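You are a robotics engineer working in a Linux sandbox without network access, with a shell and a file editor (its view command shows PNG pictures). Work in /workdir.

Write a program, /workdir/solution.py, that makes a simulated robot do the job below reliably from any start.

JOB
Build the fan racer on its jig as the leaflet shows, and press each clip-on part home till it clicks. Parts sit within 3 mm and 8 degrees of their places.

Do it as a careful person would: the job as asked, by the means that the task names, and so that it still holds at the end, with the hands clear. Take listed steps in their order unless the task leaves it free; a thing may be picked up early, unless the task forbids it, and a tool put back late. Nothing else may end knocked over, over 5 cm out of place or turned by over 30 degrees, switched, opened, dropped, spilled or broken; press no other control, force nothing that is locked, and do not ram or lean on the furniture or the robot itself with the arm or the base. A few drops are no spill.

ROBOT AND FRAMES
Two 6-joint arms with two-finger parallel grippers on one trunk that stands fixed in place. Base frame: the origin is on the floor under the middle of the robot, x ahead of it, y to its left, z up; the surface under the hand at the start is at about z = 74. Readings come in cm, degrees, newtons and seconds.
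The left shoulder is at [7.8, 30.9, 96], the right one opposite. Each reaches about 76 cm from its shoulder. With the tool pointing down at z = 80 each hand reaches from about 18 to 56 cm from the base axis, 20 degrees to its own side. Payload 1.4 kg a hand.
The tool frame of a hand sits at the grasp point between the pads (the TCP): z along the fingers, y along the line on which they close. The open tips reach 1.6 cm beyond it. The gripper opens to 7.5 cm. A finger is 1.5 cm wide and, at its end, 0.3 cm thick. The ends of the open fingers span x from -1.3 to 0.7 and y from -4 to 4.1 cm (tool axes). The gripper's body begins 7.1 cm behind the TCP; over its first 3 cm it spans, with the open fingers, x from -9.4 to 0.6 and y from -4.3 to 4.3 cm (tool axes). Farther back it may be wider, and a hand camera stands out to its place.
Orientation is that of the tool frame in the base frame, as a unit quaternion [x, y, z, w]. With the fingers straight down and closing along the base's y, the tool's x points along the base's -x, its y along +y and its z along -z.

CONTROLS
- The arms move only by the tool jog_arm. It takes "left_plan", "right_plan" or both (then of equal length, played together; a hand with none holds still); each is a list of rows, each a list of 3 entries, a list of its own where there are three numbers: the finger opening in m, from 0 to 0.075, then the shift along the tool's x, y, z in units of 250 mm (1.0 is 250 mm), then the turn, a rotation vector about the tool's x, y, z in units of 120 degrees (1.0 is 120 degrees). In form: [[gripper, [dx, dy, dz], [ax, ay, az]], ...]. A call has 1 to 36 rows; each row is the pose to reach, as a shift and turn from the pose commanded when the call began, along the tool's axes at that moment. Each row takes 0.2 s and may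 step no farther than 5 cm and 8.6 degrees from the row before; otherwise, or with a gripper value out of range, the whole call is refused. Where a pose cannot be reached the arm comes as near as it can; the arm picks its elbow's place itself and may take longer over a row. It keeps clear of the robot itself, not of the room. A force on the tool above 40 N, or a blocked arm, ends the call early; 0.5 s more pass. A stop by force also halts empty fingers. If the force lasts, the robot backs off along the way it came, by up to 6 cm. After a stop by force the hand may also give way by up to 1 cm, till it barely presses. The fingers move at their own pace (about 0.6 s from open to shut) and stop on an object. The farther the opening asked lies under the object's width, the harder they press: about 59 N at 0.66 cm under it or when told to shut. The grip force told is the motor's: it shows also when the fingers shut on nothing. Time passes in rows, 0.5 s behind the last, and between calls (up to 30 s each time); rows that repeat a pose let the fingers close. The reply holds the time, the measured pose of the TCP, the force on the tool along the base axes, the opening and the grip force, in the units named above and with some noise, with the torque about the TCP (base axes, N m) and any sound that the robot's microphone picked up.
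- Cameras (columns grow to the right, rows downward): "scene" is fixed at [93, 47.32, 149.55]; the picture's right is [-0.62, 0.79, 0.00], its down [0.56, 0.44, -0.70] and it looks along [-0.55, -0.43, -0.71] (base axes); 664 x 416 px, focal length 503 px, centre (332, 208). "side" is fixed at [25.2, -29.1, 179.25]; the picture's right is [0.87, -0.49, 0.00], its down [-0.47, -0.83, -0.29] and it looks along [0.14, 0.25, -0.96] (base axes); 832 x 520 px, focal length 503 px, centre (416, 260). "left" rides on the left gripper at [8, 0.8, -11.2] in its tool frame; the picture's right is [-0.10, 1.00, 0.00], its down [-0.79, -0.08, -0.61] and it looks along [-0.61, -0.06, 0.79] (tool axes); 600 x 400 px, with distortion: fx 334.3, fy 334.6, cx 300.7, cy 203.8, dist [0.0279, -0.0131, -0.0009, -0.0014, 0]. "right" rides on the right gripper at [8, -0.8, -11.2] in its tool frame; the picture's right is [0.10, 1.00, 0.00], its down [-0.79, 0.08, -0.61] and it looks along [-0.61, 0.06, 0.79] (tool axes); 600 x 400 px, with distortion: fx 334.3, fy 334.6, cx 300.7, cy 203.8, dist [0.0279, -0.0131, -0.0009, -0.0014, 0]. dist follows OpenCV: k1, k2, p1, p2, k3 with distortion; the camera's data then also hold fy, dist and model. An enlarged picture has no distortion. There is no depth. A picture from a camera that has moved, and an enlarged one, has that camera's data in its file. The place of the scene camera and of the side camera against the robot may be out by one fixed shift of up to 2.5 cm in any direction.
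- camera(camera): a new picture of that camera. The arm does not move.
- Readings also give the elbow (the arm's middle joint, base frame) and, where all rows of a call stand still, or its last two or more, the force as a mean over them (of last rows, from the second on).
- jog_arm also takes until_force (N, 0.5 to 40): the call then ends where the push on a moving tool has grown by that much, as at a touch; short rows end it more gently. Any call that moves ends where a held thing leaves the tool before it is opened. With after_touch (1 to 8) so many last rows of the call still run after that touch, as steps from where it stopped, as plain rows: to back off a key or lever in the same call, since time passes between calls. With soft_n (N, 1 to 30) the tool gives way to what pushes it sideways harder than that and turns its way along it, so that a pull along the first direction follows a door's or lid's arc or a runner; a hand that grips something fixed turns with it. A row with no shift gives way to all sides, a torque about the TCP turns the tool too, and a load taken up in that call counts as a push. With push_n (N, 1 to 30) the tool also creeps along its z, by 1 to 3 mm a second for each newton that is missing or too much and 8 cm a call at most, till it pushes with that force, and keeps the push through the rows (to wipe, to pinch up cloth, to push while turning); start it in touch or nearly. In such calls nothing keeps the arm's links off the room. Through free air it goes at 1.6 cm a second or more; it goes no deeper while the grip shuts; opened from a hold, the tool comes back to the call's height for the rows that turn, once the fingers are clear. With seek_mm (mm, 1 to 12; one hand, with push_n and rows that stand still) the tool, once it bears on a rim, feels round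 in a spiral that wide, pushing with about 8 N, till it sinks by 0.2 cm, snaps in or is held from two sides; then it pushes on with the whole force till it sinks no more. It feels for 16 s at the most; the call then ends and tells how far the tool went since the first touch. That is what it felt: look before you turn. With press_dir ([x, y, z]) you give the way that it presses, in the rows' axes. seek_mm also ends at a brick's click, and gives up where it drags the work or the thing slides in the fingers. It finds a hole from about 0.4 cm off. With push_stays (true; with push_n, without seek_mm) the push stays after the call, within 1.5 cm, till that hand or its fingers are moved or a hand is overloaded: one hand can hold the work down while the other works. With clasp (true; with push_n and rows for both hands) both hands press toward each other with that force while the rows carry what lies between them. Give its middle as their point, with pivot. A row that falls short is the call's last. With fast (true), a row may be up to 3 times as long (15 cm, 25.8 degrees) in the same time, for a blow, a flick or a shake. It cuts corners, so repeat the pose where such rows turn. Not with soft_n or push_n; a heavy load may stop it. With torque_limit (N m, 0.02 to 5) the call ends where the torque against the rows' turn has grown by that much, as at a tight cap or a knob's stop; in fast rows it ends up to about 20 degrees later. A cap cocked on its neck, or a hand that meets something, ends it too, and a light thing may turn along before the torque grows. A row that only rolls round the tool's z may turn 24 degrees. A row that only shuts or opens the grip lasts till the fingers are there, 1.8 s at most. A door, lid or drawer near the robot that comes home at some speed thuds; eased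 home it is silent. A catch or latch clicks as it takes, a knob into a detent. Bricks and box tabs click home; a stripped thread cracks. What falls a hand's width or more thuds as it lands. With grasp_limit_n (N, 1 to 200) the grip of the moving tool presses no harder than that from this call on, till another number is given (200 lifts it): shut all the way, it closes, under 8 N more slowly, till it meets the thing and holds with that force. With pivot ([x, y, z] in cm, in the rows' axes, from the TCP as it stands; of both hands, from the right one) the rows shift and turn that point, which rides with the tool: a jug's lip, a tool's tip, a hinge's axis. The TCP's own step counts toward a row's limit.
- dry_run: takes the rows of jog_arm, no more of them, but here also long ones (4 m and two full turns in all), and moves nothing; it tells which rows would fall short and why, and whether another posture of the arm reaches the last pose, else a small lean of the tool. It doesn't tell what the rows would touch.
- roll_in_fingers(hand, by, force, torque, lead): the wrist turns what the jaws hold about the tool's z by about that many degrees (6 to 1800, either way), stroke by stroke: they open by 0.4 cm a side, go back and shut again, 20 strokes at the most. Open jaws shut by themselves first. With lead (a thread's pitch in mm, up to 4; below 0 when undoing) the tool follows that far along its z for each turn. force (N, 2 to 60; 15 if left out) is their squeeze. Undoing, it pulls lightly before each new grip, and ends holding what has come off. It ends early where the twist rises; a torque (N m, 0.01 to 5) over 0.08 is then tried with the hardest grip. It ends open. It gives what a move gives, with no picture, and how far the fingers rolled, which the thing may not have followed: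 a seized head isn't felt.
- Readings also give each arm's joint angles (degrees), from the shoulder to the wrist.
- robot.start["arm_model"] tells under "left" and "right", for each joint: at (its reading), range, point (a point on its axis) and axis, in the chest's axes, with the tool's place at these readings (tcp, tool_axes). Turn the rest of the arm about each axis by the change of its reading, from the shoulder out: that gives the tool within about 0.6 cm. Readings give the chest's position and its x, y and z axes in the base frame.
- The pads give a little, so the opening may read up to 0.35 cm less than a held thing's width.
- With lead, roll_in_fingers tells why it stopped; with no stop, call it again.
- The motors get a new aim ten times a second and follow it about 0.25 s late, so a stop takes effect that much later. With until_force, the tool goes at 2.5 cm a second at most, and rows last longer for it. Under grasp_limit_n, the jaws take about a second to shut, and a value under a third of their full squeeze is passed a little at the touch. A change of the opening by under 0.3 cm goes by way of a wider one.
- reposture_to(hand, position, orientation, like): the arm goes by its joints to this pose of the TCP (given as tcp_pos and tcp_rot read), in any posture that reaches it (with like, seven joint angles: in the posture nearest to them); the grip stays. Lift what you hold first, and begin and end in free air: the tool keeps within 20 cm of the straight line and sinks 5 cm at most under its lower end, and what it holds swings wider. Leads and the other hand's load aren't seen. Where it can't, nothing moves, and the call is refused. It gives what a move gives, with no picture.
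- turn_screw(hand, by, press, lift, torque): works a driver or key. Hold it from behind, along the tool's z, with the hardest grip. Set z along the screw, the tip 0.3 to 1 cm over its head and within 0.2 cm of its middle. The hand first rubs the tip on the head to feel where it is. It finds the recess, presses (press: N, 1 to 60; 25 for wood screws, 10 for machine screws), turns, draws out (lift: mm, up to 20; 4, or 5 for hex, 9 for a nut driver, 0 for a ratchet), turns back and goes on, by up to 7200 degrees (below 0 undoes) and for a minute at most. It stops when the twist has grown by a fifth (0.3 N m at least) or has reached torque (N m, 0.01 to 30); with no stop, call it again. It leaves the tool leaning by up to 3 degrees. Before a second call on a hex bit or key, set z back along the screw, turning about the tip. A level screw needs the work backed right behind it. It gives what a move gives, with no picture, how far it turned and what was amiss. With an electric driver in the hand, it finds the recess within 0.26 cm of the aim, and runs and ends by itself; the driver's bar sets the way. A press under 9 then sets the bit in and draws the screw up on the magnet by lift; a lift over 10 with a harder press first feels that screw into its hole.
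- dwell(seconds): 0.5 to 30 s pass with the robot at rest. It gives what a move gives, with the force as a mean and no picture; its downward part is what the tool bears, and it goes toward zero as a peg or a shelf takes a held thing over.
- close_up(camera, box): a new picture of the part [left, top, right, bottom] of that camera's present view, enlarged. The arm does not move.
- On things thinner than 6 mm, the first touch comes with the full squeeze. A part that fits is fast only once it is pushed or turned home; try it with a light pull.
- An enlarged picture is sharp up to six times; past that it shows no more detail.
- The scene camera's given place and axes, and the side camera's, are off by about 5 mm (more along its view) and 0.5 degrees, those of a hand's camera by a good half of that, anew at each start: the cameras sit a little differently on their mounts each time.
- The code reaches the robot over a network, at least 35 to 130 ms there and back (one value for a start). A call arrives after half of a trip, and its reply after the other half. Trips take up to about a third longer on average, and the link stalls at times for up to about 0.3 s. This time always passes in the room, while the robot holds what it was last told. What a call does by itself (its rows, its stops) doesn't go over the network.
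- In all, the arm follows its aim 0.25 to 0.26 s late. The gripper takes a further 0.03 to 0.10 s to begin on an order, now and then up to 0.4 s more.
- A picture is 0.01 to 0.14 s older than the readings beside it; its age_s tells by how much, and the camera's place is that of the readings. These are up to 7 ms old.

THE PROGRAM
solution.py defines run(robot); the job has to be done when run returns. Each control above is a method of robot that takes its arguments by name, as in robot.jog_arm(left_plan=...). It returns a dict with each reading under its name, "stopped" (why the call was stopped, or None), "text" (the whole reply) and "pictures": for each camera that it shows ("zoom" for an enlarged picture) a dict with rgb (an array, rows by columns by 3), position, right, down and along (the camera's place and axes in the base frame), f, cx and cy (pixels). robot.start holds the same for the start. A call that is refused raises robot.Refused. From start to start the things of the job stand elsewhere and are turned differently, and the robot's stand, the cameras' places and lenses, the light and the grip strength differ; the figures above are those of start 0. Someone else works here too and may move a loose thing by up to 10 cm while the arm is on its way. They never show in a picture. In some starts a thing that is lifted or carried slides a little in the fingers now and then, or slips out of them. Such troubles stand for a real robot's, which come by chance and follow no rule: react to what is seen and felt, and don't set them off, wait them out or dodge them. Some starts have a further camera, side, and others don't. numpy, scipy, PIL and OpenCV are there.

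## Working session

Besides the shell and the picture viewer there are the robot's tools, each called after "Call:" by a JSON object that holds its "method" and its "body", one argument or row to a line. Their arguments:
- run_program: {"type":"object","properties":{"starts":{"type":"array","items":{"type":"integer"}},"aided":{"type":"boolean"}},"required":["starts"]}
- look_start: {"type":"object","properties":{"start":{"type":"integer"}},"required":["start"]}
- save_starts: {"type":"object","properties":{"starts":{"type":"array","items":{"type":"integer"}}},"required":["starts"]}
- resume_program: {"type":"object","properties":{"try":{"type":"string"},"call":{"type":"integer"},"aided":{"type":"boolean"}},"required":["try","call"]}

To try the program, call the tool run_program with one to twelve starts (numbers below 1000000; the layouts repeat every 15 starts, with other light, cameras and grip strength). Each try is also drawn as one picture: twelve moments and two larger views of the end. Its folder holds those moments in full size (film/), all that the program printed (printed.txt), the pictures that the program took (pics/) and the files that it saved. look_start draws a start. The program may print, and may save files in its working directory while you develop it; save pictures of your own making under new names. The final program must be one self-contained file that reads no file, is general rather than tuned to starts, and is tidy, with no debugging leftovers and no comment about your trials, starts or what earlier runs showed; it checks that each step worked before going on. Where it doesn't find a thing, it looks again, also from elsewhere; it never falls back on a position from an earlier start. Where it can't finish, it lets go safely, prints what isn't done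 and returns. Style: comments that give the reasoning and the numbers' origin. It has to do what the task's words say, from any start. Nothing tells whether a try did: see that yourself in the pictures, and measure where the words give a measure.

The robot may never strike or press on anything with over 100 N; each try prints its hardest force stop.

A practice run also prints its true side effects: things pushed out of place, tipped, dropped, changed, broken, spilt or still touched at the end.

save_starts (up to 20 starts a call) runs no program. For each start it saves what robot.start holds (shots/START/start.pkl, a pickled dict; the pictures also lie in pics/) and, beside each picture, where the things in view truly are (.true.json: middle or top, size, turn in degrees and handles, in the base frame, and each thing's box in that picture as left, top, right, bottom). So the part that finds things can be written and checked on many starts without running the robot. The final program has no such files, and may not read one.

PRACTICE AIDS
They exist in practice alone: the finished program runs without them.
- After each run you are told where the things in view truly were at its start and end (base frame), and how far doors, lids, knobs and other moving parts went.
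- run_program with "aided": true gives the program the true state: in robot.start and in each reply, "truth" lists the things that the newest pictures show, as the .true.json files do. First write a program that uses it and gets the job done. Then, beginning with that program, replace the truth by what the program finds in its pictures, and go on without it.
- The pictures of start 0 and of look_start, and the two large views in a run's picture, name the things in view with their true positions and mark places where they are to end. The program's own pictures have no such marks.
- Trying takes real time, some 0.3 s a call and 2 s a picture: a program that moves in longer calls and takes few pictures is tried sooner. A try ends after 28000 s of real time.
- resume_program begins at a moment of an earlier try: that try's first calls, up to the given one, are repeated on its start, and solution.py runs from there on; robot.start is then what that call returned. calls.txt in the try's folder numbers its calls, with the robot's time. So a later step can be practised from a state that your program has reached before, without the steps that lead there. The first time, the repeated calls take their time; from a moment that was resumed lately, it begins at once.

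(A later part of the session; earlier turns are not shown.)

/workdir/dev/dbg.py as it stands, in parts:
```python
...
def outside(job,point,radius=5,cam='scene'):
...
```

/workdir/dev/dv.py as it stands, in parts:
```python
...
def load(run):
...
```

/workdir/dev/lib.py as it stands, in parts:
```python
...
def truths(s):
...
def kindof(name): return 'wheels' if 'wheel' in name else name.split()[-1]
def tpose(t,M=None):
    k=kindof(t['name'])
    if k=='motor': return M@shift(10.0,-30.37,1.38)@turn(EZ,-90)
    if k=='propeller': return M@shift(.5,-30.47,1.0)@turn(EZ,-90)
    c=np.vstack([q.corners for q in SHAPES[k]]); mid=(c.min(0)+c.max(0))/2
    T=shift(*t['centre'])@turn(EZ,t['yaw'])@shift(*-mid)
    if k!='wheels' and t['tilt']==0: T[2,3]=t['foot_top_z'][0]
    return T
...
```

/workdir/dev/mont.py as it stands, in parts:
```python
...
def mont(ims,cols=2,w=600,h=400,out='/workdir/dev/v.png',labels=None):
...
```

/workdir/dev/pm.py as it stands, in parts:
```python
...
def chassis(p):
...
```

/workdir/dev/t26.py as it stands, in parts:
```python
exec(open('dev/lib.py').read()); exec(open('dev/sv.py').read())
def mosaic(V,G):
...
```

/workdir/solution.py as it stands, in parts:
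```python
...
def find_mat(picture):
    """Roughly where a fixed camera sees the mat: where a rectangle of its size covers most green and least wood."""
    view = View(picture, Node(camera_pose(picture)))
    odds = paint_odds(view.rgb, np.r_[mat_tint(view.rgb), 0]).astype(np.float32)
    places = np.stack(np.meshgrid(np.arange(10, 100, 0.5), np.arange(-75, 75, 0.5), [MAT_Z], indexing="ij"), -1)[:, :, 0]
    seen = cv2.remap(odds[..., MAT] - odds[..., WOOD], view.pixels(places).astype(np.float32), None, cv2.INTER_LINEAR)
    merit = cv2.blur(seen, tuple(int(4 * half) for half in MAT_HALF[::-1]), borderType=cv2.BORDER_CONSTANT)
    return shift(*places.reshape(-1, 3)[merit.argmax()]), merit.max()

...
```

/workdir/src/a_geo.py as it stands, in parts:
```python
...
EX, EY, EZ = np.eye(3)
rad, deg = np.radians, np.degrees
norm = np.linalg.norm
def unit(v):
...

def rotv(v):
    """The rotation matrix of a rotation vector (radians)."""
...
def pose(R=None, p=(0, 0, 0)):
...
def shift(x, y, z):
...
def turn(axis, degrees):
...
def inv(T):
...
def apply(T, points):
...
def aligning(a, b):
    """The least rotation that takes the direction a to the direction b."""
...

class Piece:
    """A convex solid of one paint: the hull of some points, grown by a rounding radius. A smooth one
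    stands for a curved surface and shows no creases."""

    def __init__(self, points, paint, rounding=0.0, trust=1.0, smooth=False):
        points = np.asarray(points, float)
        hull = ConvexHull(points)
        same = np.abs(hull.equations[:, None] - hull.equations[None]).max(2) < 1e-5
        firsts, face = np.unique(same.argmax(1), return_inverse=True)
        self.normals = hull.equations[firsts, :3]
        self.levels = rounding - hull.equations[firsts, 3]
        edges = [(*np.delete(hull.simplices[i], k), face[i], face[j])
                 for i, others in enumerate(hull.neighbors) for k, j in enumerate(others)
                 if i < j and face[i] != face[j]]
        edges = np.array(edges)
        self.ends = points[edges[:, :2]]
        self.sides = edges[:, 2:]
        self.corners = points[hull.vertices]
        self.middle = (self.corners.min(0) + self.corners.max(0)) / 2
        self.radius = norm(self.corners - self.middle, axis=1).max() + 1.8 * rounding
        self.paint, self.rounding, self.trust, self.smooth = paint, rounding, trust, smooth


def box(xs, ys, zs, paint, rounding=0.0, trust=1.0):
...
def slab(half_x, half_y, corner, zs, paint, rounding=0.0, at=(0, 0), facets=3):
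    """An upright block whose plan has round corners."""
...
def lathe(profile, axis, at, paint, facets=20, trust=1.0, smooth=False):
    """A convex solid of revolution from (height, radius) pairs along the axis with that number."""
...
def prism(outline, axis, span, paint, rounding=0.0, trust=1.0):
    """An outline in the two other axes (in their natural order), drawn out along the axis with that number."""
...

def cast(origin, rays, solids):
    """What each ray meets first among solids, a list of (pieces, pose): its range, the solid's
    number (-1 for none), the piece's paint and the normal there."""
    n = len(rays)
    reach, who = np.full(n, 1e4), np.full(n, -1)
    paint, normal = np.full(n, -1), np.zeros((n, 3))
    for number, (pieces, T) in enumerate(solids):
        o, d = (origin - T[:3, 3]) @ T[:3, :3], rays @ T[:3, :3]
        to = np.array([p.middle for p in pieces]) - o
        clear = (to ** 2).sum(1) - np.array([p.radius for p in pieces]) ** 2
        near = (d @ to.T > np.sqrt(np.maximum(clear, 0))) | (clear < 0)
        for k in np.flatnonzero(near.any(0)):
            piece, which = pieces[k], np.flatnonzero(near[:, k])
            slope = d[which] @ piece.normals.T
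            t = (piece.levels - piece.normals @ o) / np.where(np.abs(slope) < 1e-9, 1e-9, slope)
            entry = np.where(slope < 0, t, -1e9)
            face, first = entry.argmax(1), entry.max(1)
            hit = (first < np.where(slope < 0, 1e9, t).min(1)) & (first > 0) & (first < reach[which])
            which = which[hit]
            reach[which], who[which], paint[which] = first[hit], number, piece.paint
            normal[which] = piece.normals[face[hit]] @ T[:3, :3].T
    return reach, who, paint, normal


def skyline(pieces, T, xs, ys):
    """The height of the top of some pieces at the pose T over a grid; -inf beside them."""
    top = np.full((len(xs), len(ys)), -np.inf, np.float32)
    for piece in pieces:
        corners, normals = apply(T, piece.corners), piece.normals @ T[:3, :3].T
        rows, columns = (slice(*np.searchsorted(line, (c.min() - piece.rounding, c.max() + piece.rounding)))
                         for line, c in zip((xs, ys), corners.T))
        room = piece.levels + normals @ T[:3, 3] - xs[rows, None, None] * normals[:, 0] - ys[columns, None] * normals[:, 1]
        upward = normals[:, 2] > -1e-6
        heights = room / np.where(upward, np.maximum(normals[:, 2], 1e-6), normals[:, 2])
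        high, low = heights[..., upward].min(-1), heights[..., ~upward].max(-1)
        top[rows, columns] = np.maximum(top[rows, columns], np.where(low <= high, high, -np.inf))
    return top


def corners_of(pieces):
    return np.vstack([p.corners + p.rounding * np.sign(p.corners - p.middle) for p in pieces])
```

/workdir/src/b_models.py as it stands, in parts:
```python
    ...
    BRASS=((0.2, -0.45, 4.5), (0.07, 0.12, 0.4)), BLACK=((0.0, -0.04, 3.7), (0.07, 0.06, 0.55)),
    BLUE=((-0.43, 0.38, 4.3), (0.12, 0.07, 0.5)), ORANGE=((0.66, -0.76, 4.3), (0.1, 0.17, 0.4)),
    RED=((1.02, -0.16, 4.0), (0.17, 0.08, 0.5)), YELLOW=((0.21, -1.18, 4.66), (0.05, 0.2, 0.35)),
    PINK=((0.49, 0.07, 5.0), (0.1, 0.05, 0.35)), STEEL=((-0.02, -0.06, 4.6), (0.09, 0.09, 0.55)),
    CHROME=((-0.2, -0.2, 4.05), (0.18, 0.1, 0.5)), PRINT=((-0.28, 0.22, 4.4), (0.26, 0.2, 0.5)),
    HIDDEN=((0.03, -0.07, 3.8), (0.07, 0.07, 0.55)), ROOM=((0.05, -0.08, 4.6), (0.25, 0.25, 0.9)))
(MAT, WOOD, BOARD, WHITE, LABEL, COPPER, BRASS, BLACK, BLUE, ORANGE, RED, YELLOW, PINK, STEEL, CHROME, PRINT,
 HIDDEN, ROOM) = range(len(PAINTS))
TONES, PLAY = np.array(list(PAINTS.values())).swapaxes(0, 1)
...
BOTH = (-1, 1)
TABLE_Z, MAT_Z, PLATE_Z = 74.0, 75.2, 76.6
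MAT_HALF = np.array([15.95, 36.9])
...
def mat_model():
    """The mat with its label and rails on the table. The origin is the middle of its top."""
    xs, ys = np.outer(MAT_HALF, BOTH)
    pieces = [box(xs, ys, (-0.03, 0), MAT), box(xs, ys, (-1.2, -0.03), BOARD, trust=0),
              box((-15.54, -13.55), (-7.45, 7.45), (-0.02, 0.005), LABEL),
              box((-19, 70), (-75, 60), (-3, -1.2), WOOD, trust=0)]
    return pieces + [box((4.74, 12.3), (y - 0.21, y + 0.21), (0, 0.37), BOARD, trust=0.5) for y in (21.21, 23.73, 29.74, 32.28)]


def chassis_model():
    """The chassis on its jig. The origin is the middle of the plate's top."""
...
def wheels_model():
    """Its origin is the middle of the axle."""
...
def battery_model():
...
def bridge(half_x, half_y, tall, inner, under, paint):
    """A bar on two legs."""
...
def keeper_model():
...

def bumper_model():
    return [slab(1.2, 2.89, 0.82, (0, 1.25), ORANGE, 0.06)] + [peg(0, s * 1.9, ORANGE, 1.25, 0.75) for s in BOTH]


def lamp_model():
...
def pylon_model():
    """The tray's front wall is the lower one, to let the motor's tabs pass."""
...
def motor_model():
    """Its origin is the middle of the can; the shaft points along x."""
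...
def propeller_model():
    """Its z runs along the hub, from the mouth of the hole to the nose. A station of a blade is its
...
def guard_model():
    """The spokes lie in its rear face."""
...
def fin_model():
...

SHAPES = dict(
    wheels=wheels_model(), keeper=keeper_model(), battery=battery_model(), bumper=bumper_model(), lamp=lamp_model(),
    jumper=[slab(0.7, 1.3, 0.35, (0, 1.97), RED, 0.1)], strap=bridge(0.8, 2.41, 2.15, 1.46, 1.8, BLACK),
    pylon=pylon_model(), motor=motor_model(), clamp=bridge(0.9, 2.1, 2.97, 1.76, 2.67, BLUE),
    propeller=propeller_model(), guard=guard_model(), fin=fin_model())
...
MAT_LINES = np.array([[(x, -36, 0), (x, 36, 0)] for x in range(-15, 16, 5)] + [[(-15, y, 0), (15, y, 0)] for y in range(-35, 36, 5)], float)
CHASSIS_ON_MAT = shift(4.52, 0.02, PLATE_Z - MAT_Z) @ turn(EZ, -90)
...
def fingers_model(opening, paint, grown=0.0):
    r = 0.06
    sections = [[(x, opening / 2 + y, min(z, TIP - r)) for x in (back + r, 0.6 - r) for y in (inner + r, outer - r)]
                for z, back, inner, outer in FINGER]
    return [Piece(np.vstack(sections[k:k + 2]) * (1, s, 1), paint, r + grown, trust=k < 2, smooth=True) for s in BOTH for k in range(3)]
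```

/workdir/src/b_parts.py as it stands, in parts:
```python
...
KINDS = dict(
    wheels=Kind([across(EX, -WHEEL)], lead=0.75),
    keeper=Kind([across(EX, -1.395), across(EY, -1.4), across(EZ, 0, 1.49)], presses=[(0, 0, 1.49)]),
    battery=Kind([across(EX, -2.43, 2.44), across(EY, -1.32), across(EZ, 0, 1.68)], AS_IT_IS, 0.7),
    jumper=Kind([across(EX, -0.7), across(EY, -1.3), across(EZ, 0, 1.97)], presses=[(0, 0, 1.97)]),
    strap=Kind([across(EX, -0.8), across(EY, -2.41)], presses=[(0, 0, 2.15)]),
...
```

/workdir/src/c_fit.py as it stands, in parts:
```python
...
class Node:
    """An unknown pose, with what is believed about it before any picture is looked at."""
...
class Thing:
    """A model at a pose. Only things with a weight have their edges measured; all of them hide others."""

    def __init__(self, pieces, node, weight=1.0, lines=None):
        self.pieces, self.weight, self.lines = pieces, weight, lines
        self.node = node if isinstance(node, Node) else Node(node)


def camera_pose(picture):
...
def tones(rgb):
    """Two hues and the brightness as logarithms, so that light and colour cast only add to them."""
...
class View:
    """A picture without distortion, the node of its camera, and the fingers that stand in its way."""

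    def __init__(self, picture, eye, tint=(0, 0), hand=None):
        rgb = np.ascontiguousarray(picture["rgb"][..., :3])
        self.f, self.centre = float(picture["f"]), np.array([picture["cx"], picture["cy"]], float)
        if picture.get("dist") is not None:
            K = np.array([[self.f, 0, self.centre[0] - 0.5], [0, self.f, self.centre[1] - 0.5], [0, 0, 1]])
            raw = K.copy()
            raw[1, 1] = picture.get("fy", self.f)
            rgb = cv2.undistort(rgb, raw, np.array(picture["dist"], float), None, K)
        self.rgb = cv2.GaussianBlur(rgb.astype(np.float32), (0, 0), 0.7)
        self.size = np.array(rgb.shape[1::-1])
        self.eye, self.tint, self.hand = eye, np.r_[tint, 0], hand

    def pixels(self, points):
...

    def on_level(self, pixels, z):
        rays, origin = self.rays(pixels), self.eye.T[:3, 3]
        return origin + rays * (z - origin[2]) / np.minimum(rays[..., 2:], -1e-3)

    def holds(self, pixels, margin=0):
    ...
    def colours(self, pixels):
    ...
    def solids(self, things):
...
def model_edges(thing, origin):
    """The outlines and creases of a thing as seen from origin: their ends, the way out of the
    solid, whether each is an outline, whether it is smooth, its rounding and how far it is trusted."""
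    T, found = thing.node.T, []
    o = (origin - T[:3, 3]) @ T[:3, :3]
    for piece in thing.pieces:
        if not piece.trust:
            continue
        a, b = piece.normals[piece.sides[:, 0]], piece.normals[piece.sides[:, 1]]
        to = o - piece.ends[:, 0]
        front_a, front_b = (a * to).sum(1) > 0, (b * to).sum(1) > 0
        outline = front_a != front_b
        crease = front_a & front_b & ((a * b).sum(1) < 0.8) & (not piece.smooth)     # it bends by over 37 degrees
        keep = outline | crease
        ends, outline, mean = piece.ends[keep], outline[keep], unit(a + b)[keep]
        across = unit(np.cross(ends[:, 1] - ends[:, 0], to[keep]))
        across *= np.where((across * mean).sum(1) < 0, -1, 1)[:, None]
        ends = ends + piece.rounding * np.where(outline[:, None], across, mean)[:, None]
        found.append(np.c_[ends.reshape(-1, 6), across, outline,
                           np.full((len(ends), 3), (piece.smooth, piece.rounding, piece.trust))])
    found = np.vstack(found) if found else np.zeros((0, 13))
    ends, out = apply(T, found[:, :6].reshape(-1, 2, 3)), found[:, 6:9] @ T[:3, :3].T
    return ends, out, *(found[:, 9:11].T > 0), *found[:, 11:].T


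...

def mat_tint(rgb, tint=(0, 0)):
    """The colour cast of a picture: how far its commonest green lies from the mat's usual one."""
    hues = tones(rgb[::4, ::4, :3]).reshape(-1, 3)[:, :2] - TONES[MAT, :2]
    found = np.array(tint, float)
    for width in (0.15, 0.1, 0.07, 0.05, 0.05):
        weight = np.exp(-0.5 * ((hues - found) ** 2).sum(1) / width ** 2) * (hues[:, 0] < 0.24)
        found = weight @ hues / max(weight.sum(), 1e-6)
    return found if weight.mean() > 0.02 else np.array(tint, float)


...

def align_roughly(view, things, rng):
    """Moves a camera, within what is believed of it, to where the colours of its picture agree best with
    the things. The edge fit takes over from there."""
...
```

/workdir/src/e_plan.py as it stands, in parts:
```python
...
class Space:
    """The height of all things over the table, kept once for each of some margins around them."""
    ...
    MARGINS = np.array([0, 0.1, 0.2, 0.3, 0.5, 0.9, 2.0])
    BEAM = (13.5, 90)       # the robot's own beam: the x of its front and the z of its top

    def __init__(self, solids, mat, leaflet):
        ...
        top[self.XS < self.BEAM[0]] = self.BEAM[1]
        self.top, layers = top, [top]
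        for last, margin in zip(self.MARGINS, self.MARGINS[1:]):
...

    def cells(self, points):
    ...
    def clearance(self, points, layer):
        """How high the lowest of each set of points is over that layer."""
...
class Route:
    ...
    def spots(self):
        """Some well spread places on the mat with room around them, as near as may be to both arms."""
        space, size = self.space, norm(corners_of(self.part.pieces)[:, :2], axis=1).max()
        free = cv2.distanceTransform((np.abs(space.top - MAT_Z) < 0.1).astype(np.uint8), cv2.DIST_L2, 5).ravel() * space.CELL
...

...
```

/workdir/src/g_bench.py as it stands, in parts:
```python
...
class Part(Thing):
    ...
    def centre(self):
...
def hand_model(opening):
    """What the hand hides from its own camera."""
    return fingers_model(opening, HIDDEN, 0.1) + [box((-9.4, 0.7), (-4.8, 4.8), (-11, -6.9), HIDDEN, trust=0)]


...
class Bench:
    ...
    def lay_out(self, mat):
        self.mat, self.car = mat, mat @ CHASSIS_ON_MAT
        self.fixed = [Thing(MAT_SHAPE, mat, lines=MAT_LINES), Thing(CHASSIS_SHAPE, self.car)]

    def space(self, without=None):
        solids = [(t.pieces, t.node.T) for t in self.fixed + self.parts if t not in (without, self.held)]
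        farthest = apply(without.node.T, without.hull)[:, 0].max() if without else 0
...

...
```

View /workdir/dev/v.png

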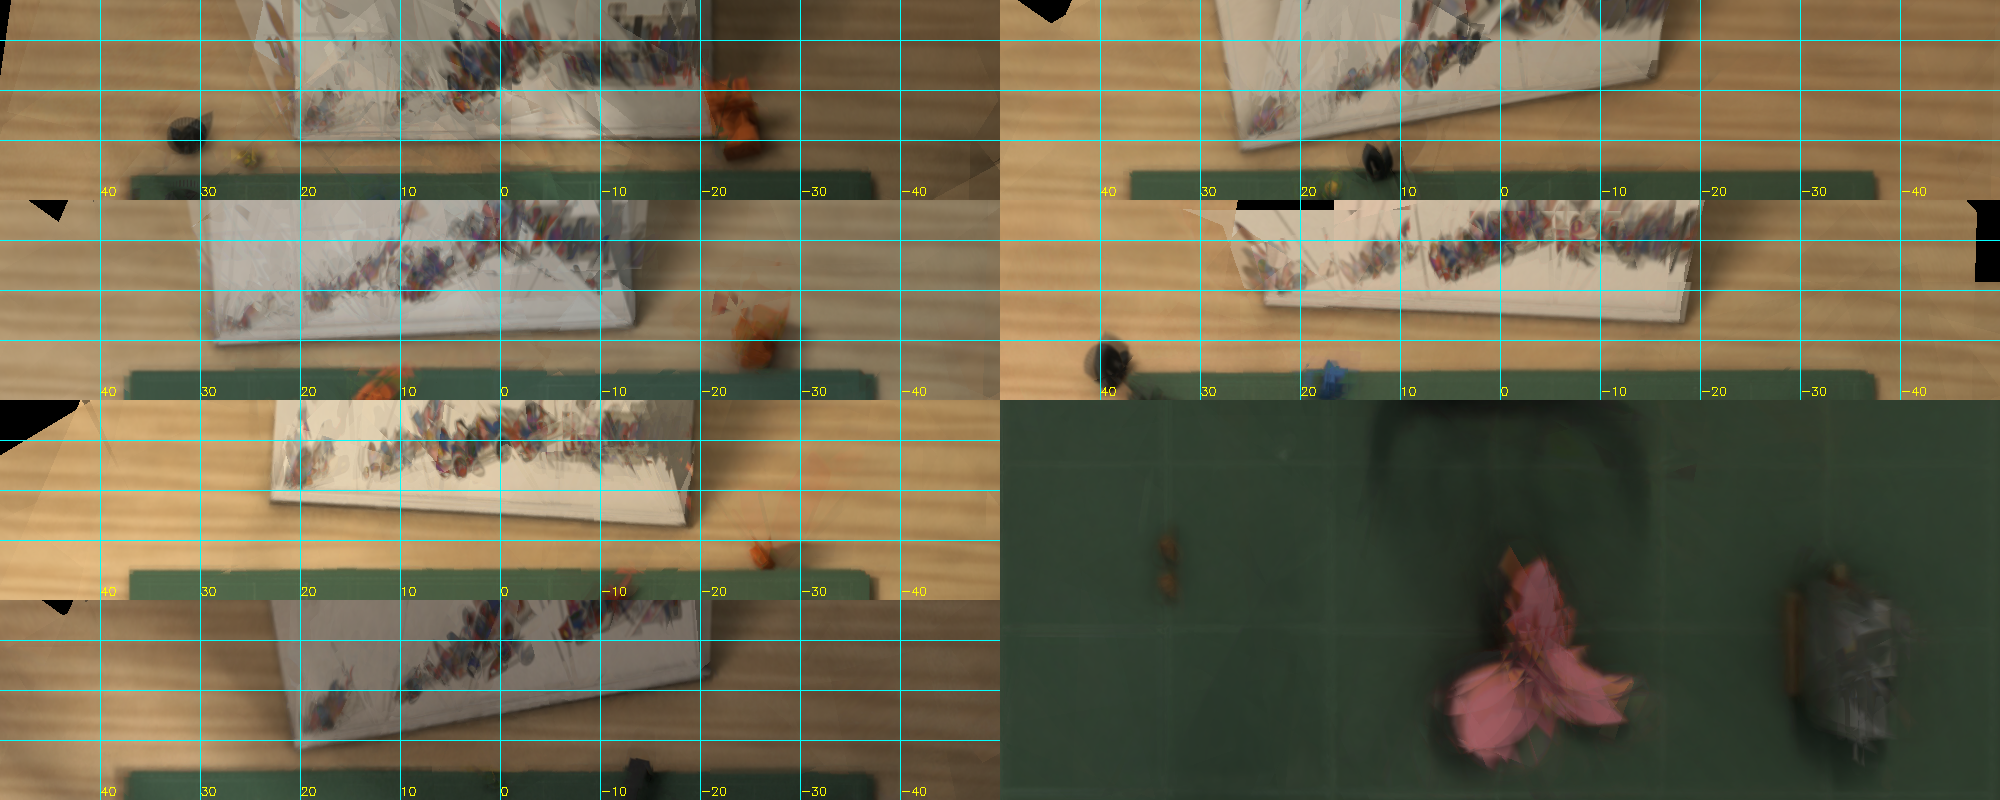

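```bash
cd /workdir; python3 - <<'E'
s=open('src/a_geo.py').read()
a=s.index('def cast('); b=s.index('def skyline(')
s=s[:a]+'''class Shape(list):
    """The pieces that make up one thing."""

    def __init__(self, pieces):
        super().__init__(pieces)
        self.middles, self.radii = np.array([p.middle for p in self]), np.array([p.radius for p in self])
        corners = np.vstack([p.corners + p.rounding * np.sign(p.corners - p.middle) for p in self])
        self.hull = corners[ConvexHull(corners).vertices]
        self.middle = (corners.min(0) + corners.max(0)) / 2
        self.radius = norm(corners - self.middle, axis=1).max()

    @cached_property
    def skin(self):
        """Its surface in some 200 patches: their middles, their paints, and the area that each shows to each of ALL_ROUND."""
        line = np.linspace(-self.radius, self.radius, 36)
        grid = np.array(list(product(line, line, [0])))
        hits = []
        for k, direction in enumerate(ALL_ROUND):
            rays = unit(grid @ (aligning(EZ, direction) @ rotv(k * EZ)).T - 100 * direction)
            reach, who, paint, normal = cast(self.middle + 100 * direction, rays, [(self, np.eye(4))])
            hits.append(np.c_[self.middle + 100 * direction + rays * reach[:, None], normal, paint, np.full(len(rays), k)][who == 0])
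        hits = np.vstack(hits)
        for size in 0.3 * 1.15 ** np.arange(16):
            keys = np.c_[np.floor(hits[:, :3] / size), np.abs(hits[:, 3:6]).argmax(1), hits[:, 6]] @ 100.0 ** np.arange(5)
            _, first, patch, counts = np.unique(keys, return_index=True, return_inverse=True, return_counts=True)
            if len(first) < 220:
                break
        middles = np.array([np.bincount(patch, c) for c in hits.T[:3]]).T / counts[:, None]
        areas = np.zeros((len(ALL_ROUND), len(first)), np.float32)
        np.add.at(areas, (hits[:, 7].astype(int), patch), (line[1] - line[0]) ** 2)
        return middles.astype(np.float32), hits[first, 6].astype(int), areas


def toward(rays, middles, radii):
    """Which rays from the origin pass through which spheres."""
    clear = (middles ** 2).sum(-1) - radii ** 2
    return (rays @ middles.T > np.sqrt(np.maximum(clear, 0))) | (clear < 0)


def cast(origin, rays, solids):
    """What each ray meets first among solids, a list of (shape, pose): its range, the solid's
    number (-1 for none), the piece's paint and the normal there."""
    n = len(rays)
    reach, who = np.full(n, 1e4), np.full(n, -1)
    paint, normal = np.full(n, -1), np.zeros((n, 3))
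    for number, (shape, T) in enumerate(solids):
        some = np.flatnonzero(toward(rays, apply(T, shape.middle) - origin, shape.radius))
        if not len(some):
            continue
        o, d = (origin - T[:3, 3]) @ T[:3, :3], rays[some] @ T[:3, :3]
        near = toward(d, shape.middles - o, shape.radii)
        for k in np.flatnonzero(near.any(0)):
            piece, which = shape[k], some[near[:, k]]
            slope = piece.normals @ d[near[:, k]].T
            t = (piece.levels - piece.normals @ o)[:, None] / np.where(np.abs(slope) < 1e-9, 1e-9, slope)
            entry = np.where(slope < 0, t, -1e9)
            first = entry.max(0)
            hit = (first < np.where(slope < 0, 1e9, t).min(0)) & (first > 0) & (first < reach[which])
            which = which[hit]
            reach[which], who[which], paint[which] = first[hit], number, piece.paint
            normal[which] = piece.normals[entry[:, hit].argmax(0)] @ T[:3, :3].T
    return reach, who, paint, normal


'''+s[b:]
s=s[:s.index('def corners_of')].rstrip()+'\n'
s=s.replace('''class Piece:''','''def directions(count):
    """Evenly spread directions: a spiral that goes on by the golden angle."""
    z, angle = np.linspace(-1, 1, 2 * count + 1)[1::2], 2.39996 * np.arange(count)
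    return np.c_[np.sqrt(1 - z * z) * np.cos(angle), np.sqrt(1 - z * z) * np.sin(angle), z]


ALL_ROUND = directions(64)


class Piece:''')
open('src/a_geo.py','w').write(s)

s=open('src/b_models.py').read()
s=s.replace("BLUE=((-0.43, 0.38, 4.3), (0.12, 0.07, 0.5)), ORANGE=((0.66, -0.76, 4.3), (0.1, 0.17, 0.4))","BLUE=((-0.41, 0.38, 4.45), (0.12, 0.07, 0.45)), ORANGE=((0.65, -0.73, 4.3), (0.1, 0.18, 0.45))")
s=s.replace("RED=((1.02, -0.16, 4.0), (0.17, 0.08, 0.5)), YELLOW=((0.21, -1.18, 4.66), (0.05, 0.2, 0.35))","RED=((0.99, -0.15, 4.15), (0.17, 0.08, 0.5)), YELLOW=((0.2, -1.12, 4.7), (0.05, 0.22, 0.35))")
s=s.replace("PINK=((0.49, 0.07, 5.0), (0.1, 0.05, 0.35)), STEEL=((-0.02, -0.06, 4.6), (0.09, 0.09, 0.55))","PINK=((0.48, 0.07, 4.9), (0.1, 0.05, 0.35)), STEEL=((-0.02, -0.04, 4.65), (0.07, 0.06, 0.45))")
s=s.replace("PRINT=((-0.28, 0.22, 4.4), (0.26, 0.2, 0.5)),","PRINT=((-0.22, 0.18, 4.55), (0.24, 0.19, 0.5)),")
s=s.replace("HIDDEN=((0.03, -0.07, 3.8), (0.07, 0.07, 0.55)), ROOM","HOLE=((0.9, -0.2, 3.2), (0.3, 0.2, 0.4)), HIDDEN=((0.03, -0.07, 3.8), (0.07, 0.07, 0.55)),\n    ROOM").replace(" HIDDEN, ROOM) ="," HOLE, HIDDEN, ROOM) =")
s=s.replace('''    """The mat with its label and rails on the table. The origin is the middle of its top."""''','''    """The mat on the table, with its label and the kit's wooden holders. The origin is the middle of its top."""''')
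s=s.replace("box((-19, 70), (-75, 60), (-3, -1.2), WOOD, trust=0)]\n","""box((-19, 62), (-62, 62), (-3, -1.2), WOOD, trust=0),
              lathe([(0, 0.42), (1.0, 0.42)], 2, (0.5, -30.47, 0), BOARD, 10, trust=0),
              *(box((x - 0.22, x + 0.22), (-31.85, -28.75), (0, 0.4), BOARD, trust=0) for x in (8.8, 11.2)),
              *(lathe([(0, 0.25), (0.8, 0.25)], 2, (-9.95, y, 0), BOARD, 8, trust=0) for y in (-27.45, -28.5))]
""")
s=s.replace('''def bumper_model''','''def jumper_model():
    """Only the two holes in its underside tell that from its top."""
    holes = [lathe([(-0.005, 0.28), (0.02, 0.28)], 2, (0, s * 0.7, 0), HOLE, 10) for s in BOTH]
    return [slab(0.7, 1.3, 0.35, (0, 1.97), RED, 0.1)] + holes


def bumper_model''')
a=s.index('SHAPES = dict('); b=s.index('MAT_LINES')
s=s[:a]+'''SHAPES = {kind: Shape(pieces) for kind, pieces in dict(
    wheels=wheels_model(), keeper=keeper_model(), battery=battery_model(), bumper=bumper_model(), lamp=lamp_model(),
    jumper=jumper_model(), strap=bridge(0.8, 2.41, 2.15, 1.46, 1.8, BLACK), pylon=pylon_model(), motor=motor_model(),
    clamp=bridge(0.9, 2.1, 2.97, 1.76, 2.67, BLUE), propeller=propeller_model(), guard=guard_model(), fin=fin_model()).items()}
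MAT_SHAPE, CHASSIS_SHAPE = Shape(mat_model()), Shape(chassis_model())
# The leaflet is an A3 sheet that leans back by 1 in 2. Its origin is the middle of its foot.
LEAFLET_SHAPE = Shape([prism([(0, 0), (13.4, 26.8), (14, 0)], 1, (-21, 21), ROOM, trust=0)])
'''+s[b:]
s=s.replace("    return [Piece(np.vstack(sections[k:k + 2]) * (1, s, 1), paint, r + grown, trust=k < 2, smooth=True) for s in BOTH for k in range(3)]","    return Shape(Piece(np.vstack(sections[k:k + 2]) * (1, s, 1), paint, r + grown, trust=k < 2, smooth=True) for s in BOTH for k in range(3))")
open('src/b_models.py','w').write(s)

s=open('src/c_fit.py').read()
s=s.replace('''    def __init__(self, pieces, node, weight=1.0, lines=None):
        self.pieces, self.weight, self.lines = pieces, weight, lines''','''    def __init__(self, shape, node, weight=1.0, lines=None):
        self.shape, self.weight, self.lines = shape, weight, lines''').replace("t.pieces","t.shape").replace("thing.pieces","thing.shape")
s=s.replace("def __init__(self, picture, eye, tint=(0, 0), hand=None):","def __init__(self, picture, eye, tint=(0, 0, 0), hand=None):").replace("eye, np.r_[tint, 0], hand","eye, np.array(tint, float), hand")
a=s.index('def mat_tint'); b=s.index('def align_roughly')
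s=s[:a]+'''def mat_tint(view, things):
    """The colour cast and exposure of a view: how far the mat in it lies from its usual tone."""
    grid = view.grid(20).reshape(-1, 2)
    on_mat = cast(view.eye.T[:3, 3], view.rays(grid), view.solids(things))[2] == MAT
    found = tones(view.colours(grid[on_mat])) - TONES[MAT] if on_mat.sum() > 25 else view.tint[None]
    green = found[:, 0] < np.percentile(found[:, 0], 15) + 0.12     # whatever else may be there is redder
    return np.median(found[green], 0)


def paint_likes(rgb, tint):
    """For each pixel, how like each paint it is. The tails are heavy because of sheen and reflections."""
    tone, weights = (tones(rgb) - tint).astype(np.float32), PLAY ** -2
    terms = np.concatenate([tone ** 2, tone, np.ones_like(tone[..., :1])], -1)
    miss = terms @ np.c_[weights, -2 * weights * TONES, (weights * TONES ** 2).sum(1)].T.astype(np.float32)
    return (1 + miss / 8) ** -5.5 / PLAY.prod(1).astype(np.float32)


def paint_odds(rgb, tint):
    """For each pixel, how likely each of the plain paints is."""
    like = paint_likes(rgb, tint)
    like[..., [HIDDEN, CHROME, PRINT, HOLE]] = 0
    return like / like.sum(-1, keepdims=True)


'''+s[b:]
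s=s.replace('''    def on_level(self, pixels, z):
        rays, origin = self.rays(pixels), self.eye.T[:3, 3]
        return origin + rays * (z - origin[2]) / np.minimum(rays[..., 2:], -1e-3)
''','''    def grid(self, cell):
        return np.stack(np.meshgrid(*((np.arange(n // cell) + 0.5) * cell for n in self.size)), -1)
''')
open('src/c_fit.py','w').write(s)
s=open('src/e_plan.py').read()
s=s.replace("corners_of(self.part.pieces)","self.part.shape.hull").replace("corners_of(pieces)","pieces.hull")
a=s.index("    BEAM = (13.5"); b=s.index("        self.top, layers = top, [top]")
s=s[:a]+'''
    def __init__(self, solids):
        top = np.full((len(self.XS), len(self.YS)), TABLE_Z, np.float32)
        for shape, T in solids:
            top = np.maximum(top, skyline(shape, T, self.XS, self.YS))
'''+s[b:]
open('src/e_plan.py','w').write(s)
s=open('src/g_bench.py').read()
s=s.replace("    return fingers_model(opening, HIDDEN, 0.1) + [box((-9.4, 0.7), (-4.8, 4.8), (-11, -6.9), HIDDEN, trust=0)]","    return Shape(fingers_model(opening, HIDDEN, 0.1) + [box((-9.4, 0.7), (-4.8, 4.8), (-11, -6.9), HIDDEN, trust=0)])")
open('src/g_bench.py','w').write(s)
E
cat > src/f_find.py <<'E'

# ---------------------------------------------------------------------------------------------
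# Finding the mat, the leaflet and the parts by their colours and outlines.
# ---------------------------------------------------------------------------------------------
def level_grid(xs, ys, z):
    return np.stack(np.meshgrid(xs, ys, [z], indexing="ij"), -1)[:, :, 0]


def find_mat(picture):
    """Roughly where a fixed camera sees the mat: where a rectangle of its size covers most green and least wood."""
    view, places, found = View(picture, Node(camera_pose(picture))), level_grid(np.arange(10, 100, 0.5), np.arange(-75, 75, 0.5), MAT_Z), []
    for cast_ in ((0, 0, 0), (0.1, -0.1, 0), (-0.07, 0.08, 0)):       # plain, warm and cold light
        odds = paint_odds(view.rgb, cast_)
        seen = cv2.remap(odds[..., MAT] - odds[..., WOOD], view.pixels(places).astype(np.float32), None, cv2.INTER_LINEAR)
        merit = cv2.blur(seen, tuple(int(4 * half) for half in MAT_HALF[::-1]), borderType=cv2.BORDER_CONSTANT)
        found.append((merit.max(), shift(*places.reshape(-1, 3)[merit.argmax()])))
    return max(found, key=lambda pair: pair[0])


class Clues:
    """What each spot of a view says for (up to 1) or against (down to -1) a part of each paint being there,
    rather than the mat, the table or the chassis. Hidden spots and those of known parts say nothing."""
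    CELL = 2

    def __init__(self, view, fixed, known=()):
        self.view, grid = view, view.grid(self.CELL)
        self.rays = view.rays(grid.reshape(-1, 2))
        behind = cast(view.eye.T[:3, 3], self.rays, view.solids(fixed))[2].reshape(grid.shape[:2])
        like = paint_likes(view.colours(grid), view.tint)
        like[..., ROOM] = like[..., [ROOM, BLACK, STEEL, WHITE]].max(-1)       # floor, robot and leaflet are grey
        behind[behind < 0] = ROOM
        ground = np.zeros(behind.shape, np.float32)
        for paint in np.unique(behind):     # the model's edges may be a spot off
            ground = np.maximum(ground, like[..., paint] * cv2.dilate((behind == paint).astype(np.uint8), np.ones((3, 3))))
        other = 0.2 * like.max(-1)
        says = (like - (ground + 0.4 * other)[..., None]) / (like + (ground + other)[..., None])
        says[..., CHROME] = 0       # it mirrors the mat
        self.says, self.open = np.moveaxis(says, -1, 0)[:HIDDEN].astype(np.float16), np.ones(behind.shape, bool)
        border = np.pad(np.zeros(np.subtract(behind.shape, 2), bool), 1, constant_values=True)
        self.hush(border | (behind == HIDDEN))
        for thing in known:
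            self.cover(thing)

    def hush(self, spots):
        spots = cv2.dilate(spots.astype(np.uint8), np.ones((3, 3))) > 0
        self.says[:, spots], self.open[spots] = 0, False

    def cover(self, thing):
        self.hush((cast(self.view.eye.T[:3, 3], self.rays, [(thing.shape, thing.node.T)])[1] == 0).reshape(self.open.shape))

    def spots(self, points):
        """The rows and columns of some points; the border takes all that lie outside."""
        at = np.clip(self.view.pixels(points) / self.CELL, 0, np.array(self.open.shape[::-1]) - 1).astype(int)
        return at[..., 1], at[..., 0]

    def worth(self, point, radius):
        """How well it shows what lies round a point."""
        distance = norm(self.view.eye.T[:3, 3] - point)
        return self.open[self.spots(point + radius * ALL_ROUND * (1, 1, 0.5))].mean() ** 2 * min(self.view.f / distance / 14, 1)

    def judge(self, shape, point, blur):
        """A function that tells for some poses near a point how many square cm speak for the shape and how many it covers."""
        middles, paints, areas = shape.skin
        view, used, (height, width) = self.view, np.unique(paints), self.open.shape
        sigma = blur * view.f / norm(view.eye.T[:3, 3] - point) / self.CELL
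        maps = np.array([cv2.GaussianBlur(self.says[p].astype(np.float32), (0, 0), sigma) for p in used])
        maps[:, [0, -1]] = maps[:, :, [0, -1]] = 0
        layer, maps = (np.searchsorted(used, paints) * height * width).astype(np.int32), maps.ravel()
        lens = np.array([[view.f, 0, view.centre[0]], [0, view.f, view.centre[1]], [0, 0, self.CELL]]) @ inv(view.eye.T)[:3]
        points = np.c_[middles, np.ones(len(middles))].T.astype(np.float32)

        def rate(poses):
            u, v, depth = ((lens @ poses).astype(np.float32).reshape(-1, 4) @ points).reshape(len(poses), 3, -1).swapaxes(0, 1)
            spot = layer + np.clip(v / depth, 0, height - 1).astype(np.int32) * width + np.clip(u / depth, 0, width - 1).astype(np.int32)
            to_eye = unit(((view.eye.T[:3, 3] - poses[:, :3, 3])[:, None] @ poses[:, :3, :3])[:, 0] - shape.middle)
            near = np.exp(30 * (to_eye @ ALL_ROUND.T - 1)).astype(np.float32)
            shown = near / near.sum(1, keepdims=True) @ areas
            return (shown * maps[spot]).sum(1), shown.sum(1)
        return rate


def mean_say(clues, points, paint):
    """What the views that see them say on the whole about a paint at some points."""
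    total, count = 0, 0.3
    for clue in clues:
        spots = clue.spots(points)
        weight = clue.open[spots] * np.minimum(35 / norm(points - clue.view.eye.T[:3, 3], axis=-1), 1) ** 2
        total, count = total + weight * clue.says[paint][spots], count + weight
    return total / count


def find_leaflet(clues, mat):
    """The leaflet's pose, from where its white lower margin ends on the table; None if that isn't seen."""
    xs, ys = np.arange(15, 36, 0.25), np.arange(-48, 48, 0.25)
    white = mean_say(clues, apply(mat, level_grid(xs, ys, TABLE_Z - MAT_Z)), WHITE).astype(np.float32)
    found = []
    for yaw in np.arange(-16, 16.1, 0.5):
        x, y, _ = np.moveaxis(apply(turn(EZ, -yaw), level_grid(np.arange(-36, 37) / 4, np.arange(-100, 101) / 4, 0)), -1, 0)
        inside, around = (x > 0) & (x < 2) & (np.abs(y) < 21), (x > -1.5) & (x < 2) & (np.abs(y) < 24)
        merit = cv2.filter2D(white, -1, (inside / inside.sum() - (around ^ inside) / (around ^ inside).sum()).astype(np.float32),
                             borderType=cv2.BORDER_CONSTANT)
        row, column = np.unravel_index(merit.argmax(), merit.shape)
        found.append((merit.max(), mat @ shift(xs[row], ys[column], TABLE_Z - MAT_Z) @ turn(EZ, yaw)))
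    merit, T = max(found, key=lambda pair: pair[0])
    return T if merit > 0.6 else None


def patches(clues, places, paint):
    """The patches of a paint among a grid of places, largest first, each as its points."""
    heat = cv2.blur(mean_say(clues, places, paint).astype(np.float32), (2, 2))
    count, labels = cv2.connectedComponents(cv2.dilate((heat > 0.12).astype(np.uint8), np.ones((3, 3))))
    found = [places[(labels == k) & (heat > 0.12)] for k in range(1, count)]
    return sorted(found, key=len, reverse=True)[:8]


def best_clues(clues, point, radius, count):
    """The few views that show a place best, from directions that differ."""
    worths, chosen = np.array([clue.worth(point, radius) for clue in clues]), []
    directions = unit([clue.view.eye.T[:3, 3] - point for clue in clues])
    least = 0.2 * worths.max()
    while len(chosen) < count and worths.max() > least:
        best = worths.argmax()
        chosen.append(clues[best])
        worths *= 1 - 0.5 * np.exp(12 * (directions @ directions[best] - 1))
        worths[best] = 0
    return chosen


CUBE = np.array([pose(R) for R in Rotation.create_group("O").as_matrix()])


class Search:
    """Tries a shape in many poses on a patch, and breeds those that the clues speak for."""

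    def __init__(self, shape, paint, clues, patch, ground, rng):
        self.shape, self.ground, self.rng = shape, ground, rng
        self.point, count = patch.mean(0), 900
        self.clues = best_clues(clues, self.point, min(shape.radius, 3), 4)
        self.merit, self.share, self.poses = 0, 0, []
        if not self.clues:
            return
        # Most parts stand upright or lean a little; some lie on another side.
        poses = np.where(rng.random((count, 1, 1)) < 0.6, np.eye(4), rng.choice(CUBE, count))
        poses = self.turned(poses, rng.normal(0, 0.35, (count, 3)) * (rng.random((count, 1)) < 0.4))
        poses = self.turned(poses, rng.uniform(-np.pi, np.pi, (count, 1)) * EZ)
        middles, paints, _ = shape.skin
        anchors = (rng.choice(middles[paints == paint], count) - shape.middle) * rng.random((count, 1)) ** 0.5 + shape.middle
        poses[:, :3, 3] = rng.choice(patch, count) - (poses[:, :3, :3] @ anchors[..., None])[..., 0]
        poses = self.rested(poses)
        for blur, kept, step, rounds in ((0.4, 30, 1.0, 3), (0.25, 12, 0.45, 4), (0.15, 5, 0.2, 5)):
            self.judges = [clue.judge(shape, self.point, blur) for clue in self.clues]
            poses = self.distinct(poses, self.rate(poses)[0], kept)
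            for _ in range(rounds):
                poses = self.bred(poses, step)
        merits, areas = self.rate(poses)
        self.poses, self.merit, self.share = poses[np.argsort(-merits)], merits.max(), merits.max() / areas[merits.argmax()]

    def rate(self, poses):
        """The clues' mean verdict, less a little for lying askew and for floating or sinking."""
        merit, area = np.mean([judge(poses) for judge in self.judges], 0)
        askew = np.minimum(np.arccos(np.clip(np.abs(poses[:, 2, :3]).max(1), 0, 1)) / 0.15, 1) + (poses[:, 2, 2] < 0.7)
        return merit - area * (0.015 * askew + 0.06 * np.minimum(np.abs(self.heights(poses)), 2)), area

    def heights(self, poses):
        points = np.vstack([self.shape.skin[0][::3], self.shape.hull[::len(self.shape.hull) // 50 + 1]])
        return self.ground.clearance(points @ poses[:, :3, :3].swapaxes(1, 2) + poses[:, None, :3, 3], 0)

    def rested(self, poses, which=1):
        poses[:, 2, 3] -= self.heights(poses) * which
        return poses

    def turned(self, poses, vectors):
        """Each pose turned about the shape's middle."""
        new = poses.copy()
        new[:, :3, :3] = Rotation.from_rotvec(vectors).as_matrix() @ poses[:, :3, :3]
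        new[:, :3, 3] += (poses[:, :3, :3] - new[:, :3, :3]) @ self.shape.middle
        return new

    def distinct(self, poses, merits, count):
        poses, kept = poses[np.argsort(-merits)], []
        while len(poses) and len(kept) < count:
            kept.append(poses[0])
            poses = poses[norm((poses - poses[0])[:, :3], axis=(1, 2)) > 0.6]
        return np.array(kept)

    def bred(self, poses, step, brood=14):
        young, rng = np.repeat(poses, brood, 0), self.rng
        size = step * rng.uniform(0.3, 1.3, (len(young), 1))
        size[::brood] = 0
        young = self.turned(young, rng.normal(0, 0.3, (len(young), 3)) * size * np.where(rng.random(size.shape) < 0.5, 1, EZ))
        young[:, :3, 3] += rng.normal(0, 0.5, (len(young), 3)) * size
        young = self.rested(young, (rng.random(len(young)) < 0.75) & (size[:, 0] > 0))
        return young[self.rate(young)[0].reshape(-1, brood).argmax(1) + brood * np.arange(len(poses))]
E
cat > dev/sv.py <<'E'
def data(s):
    d=pickle.load(open(glob.glob(f'/workdir/runs/019_start{s}/**/data.pkl',recursive=True)[0],'rb')); d['s']=s
    d['fixed']=[Thing(MAT_SHAPE,d['mat'],lines=MAT_LINES),Thing(CHASSIS_SHAPE,d['mat']@CHASSIS_ON_MAT)]; d['D']=d['mat']@inv(d['true']); return d
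def views_of(r,d,free=False):
    eye=Node(r['eye'],spread=r['spread']) if free else Node(r['eye'])
    V=[View(p,eye,hand=(hand_model(r['width']),inv(r['mount']))) for p in r['pics']]
    t=mat_tint(V[0],d['fixed'])
    for v in V: v.tint=t
    return V
STARTS=(0,1,3,4,5,6,7,8,10,11,13,14)
def compare(d,kind,T):
    c=apply(inv(d['D'])@T,SHAPES[kind].middle); t=min([t for t in truths(d['s']) if kindof(t['name'])==kind],key=lambda t:norm(np.array(t['centre'])-c))
    yaw=deg(np.arctan2(T[1,0],T[0,0])); n=len(KINDS[kind].alike); per=360/n
    return c-t['centre'],(yaw-t['yaw']+per/2)%per-per/2,deg(np.arccos(np.clip(T[2,2],-1,1))),t['tilt']
E
cat > dev/t27.py <<'E'
exec(open('dev/lib.py').read()); exec(open('dev/sv.py').read())
t0=time.time(); [S.skin for S in SHAPES.values()]; print('skins',time.time()-t0,[len(S.skin[0]) for S in SHAPES.values()])
PAINT=dict(wheels=BLACK,keeper=BLUE,battery=PRINT,bumper=ORANGE,lamp=YELLOW,jumper=RED,strap=BLACK,pylon=ORANGE,motor=STEEL,clamp=BLUE,propeller=PINK,guard=BLACK,fin=ORANGE)
d=data(int(sys.argv[1])); t0=time.time(); C=[Clues(views_of(r,d)[0],d['fixed']) for r in d['survey']]; print('clues',time.time()-t0); t0=time.time()
L=find_leaflet(C,d['mat']); print('leaflet',time.time()-t0,None if L is None else (inv(d['mat'])@L)[:2].round(2))
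places=apply(d['mat'],level_grid(np.arange(-22,30,.5),np.arange(-55,55,.5),0.)); ground=Space([(t.shape,t.node.T) for t in d['fixed']]); places[...,2]=ground.top.ravel()[ground.cells(places)]+1
ims=[cv2.resize(np.clip(mean_say(C,places,p)*127+128,0,255).astype(np.uint8)[::-1,::-1],None,fx=3,fy=3,interpolation=0)[...,None].repeat(3,2) for p in (BLACK,BLUE,PRINT,ORANGE,YELLOW,RED,STEEL,PINK)]
mont(ims,3,660,312,labels='BLACK,BLUE,PRINT,ORANGE,YELLOW,RED,STEEL,PINK'.split(','))
for k,p in PAINT.items():
    t0=time.time(); o=[]
    for patch in patches(C,places,p):
        S=Search(SHAPES[k],p,C,patch,ground,rng)
        if len(S.poses): e,y,t,tt=compare(d,k,S.poses[0]); o.append('%s%.1f/%.2f'%('*(%.1f,%.0f,%.0f/%d)'%(norm(e),y,t,tt) if norm(e)<1.5 else '',S.merit,S.share))
    print(k,round(time.time()-t0,1),*o)
E
sed -i 's/c=np.vstack(\[q.corners for q in SHAPES\[k\]\]); mid=(c.min(0)+c.max(0))\/2/mid=SHAPES[k].middle/' dev/lib.py; python3 dev/t27.py 0
```

```text
skins 0.5847315788269043 [176, 214, 186, 199, 160, 191, 187, 199, 180, 189, 179, 194, 167]
clues 0.8289391994476318
leaflet 0.18009352684020996 [[ 1.   -0.04  0.   20.5 ]
 [ 0.04  1.    0.    7.5 ]]
wheels 0.3 2.4/0.16 0.8/0.06 2.5/0.16 *(0.2,2,15/11)7.1/0.48 *(0.1,-2,9/11)7.3/0.48 -0.8/-0.07 *(0.1,1,12/11)6.0/0.42 *(0.1,-0,10/11)6.9/0.49
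keeper 0.1 *(0.1,-89,0/0)6.0/0.65 *(0.1,-89,0/0)5.4/0.59 3.8/0.50 -0.1/-0.02
battery 0.2 *(0.1,-1,1/0)5.5/0.40 0.8/0.09 -0.3/-0.03 1.3/0.09 0.4/0.04
bumper 0.1 7.2/0.51 6.9/0.52 *(0.1,2,0/0)7.5/0.56
lamp 0.1 *(0.1,4,0/0)0.9/0.35 *(0.1,6,0/0)0.9/0.37
jumper 0.1 *(0.1,2,0/0)3.7/0.67
strap 0.2 3.9/0.42 *(0.1,-4,0/0)4.1/0.43 1.3/0.14 1.7/0.23 1.9/0.26 0.9/0.10 1.6/0.21 0.6/0.08
pylon 0.1 *(0.1,-1,2/0)12.0/0.60 1.2/0.06 0.1/0.01
motor 0.3 3.1/0.26 *(0.1,87,1/90)6.0/0.52 0.8/0.07 0.7/0.06 -0.7/-0.08 -1.1/-0.11 -2.1/-0.23 -2.1/-0.23
clamp 0.1 2.2/0.23 3.1/0.35 *(0.1,-2,15/17)5.7/0.57 -1.1/-0.12
propeller 0.1 *(0.8,-1,3/0)10.2/0.73
guard 0.3 *(0.1,1,1/0)9.8/0.44 -1.3/-0.07 1.7/0.08 -4.6/-0.22 -6.0/-0.40 -5.4/-0.33 -2.8/-0.14 -2.1/-0.10
fin 0.1 6.6/0.45 *(0.1,157,94/96)7.7/0.47 5.4/0.39
```

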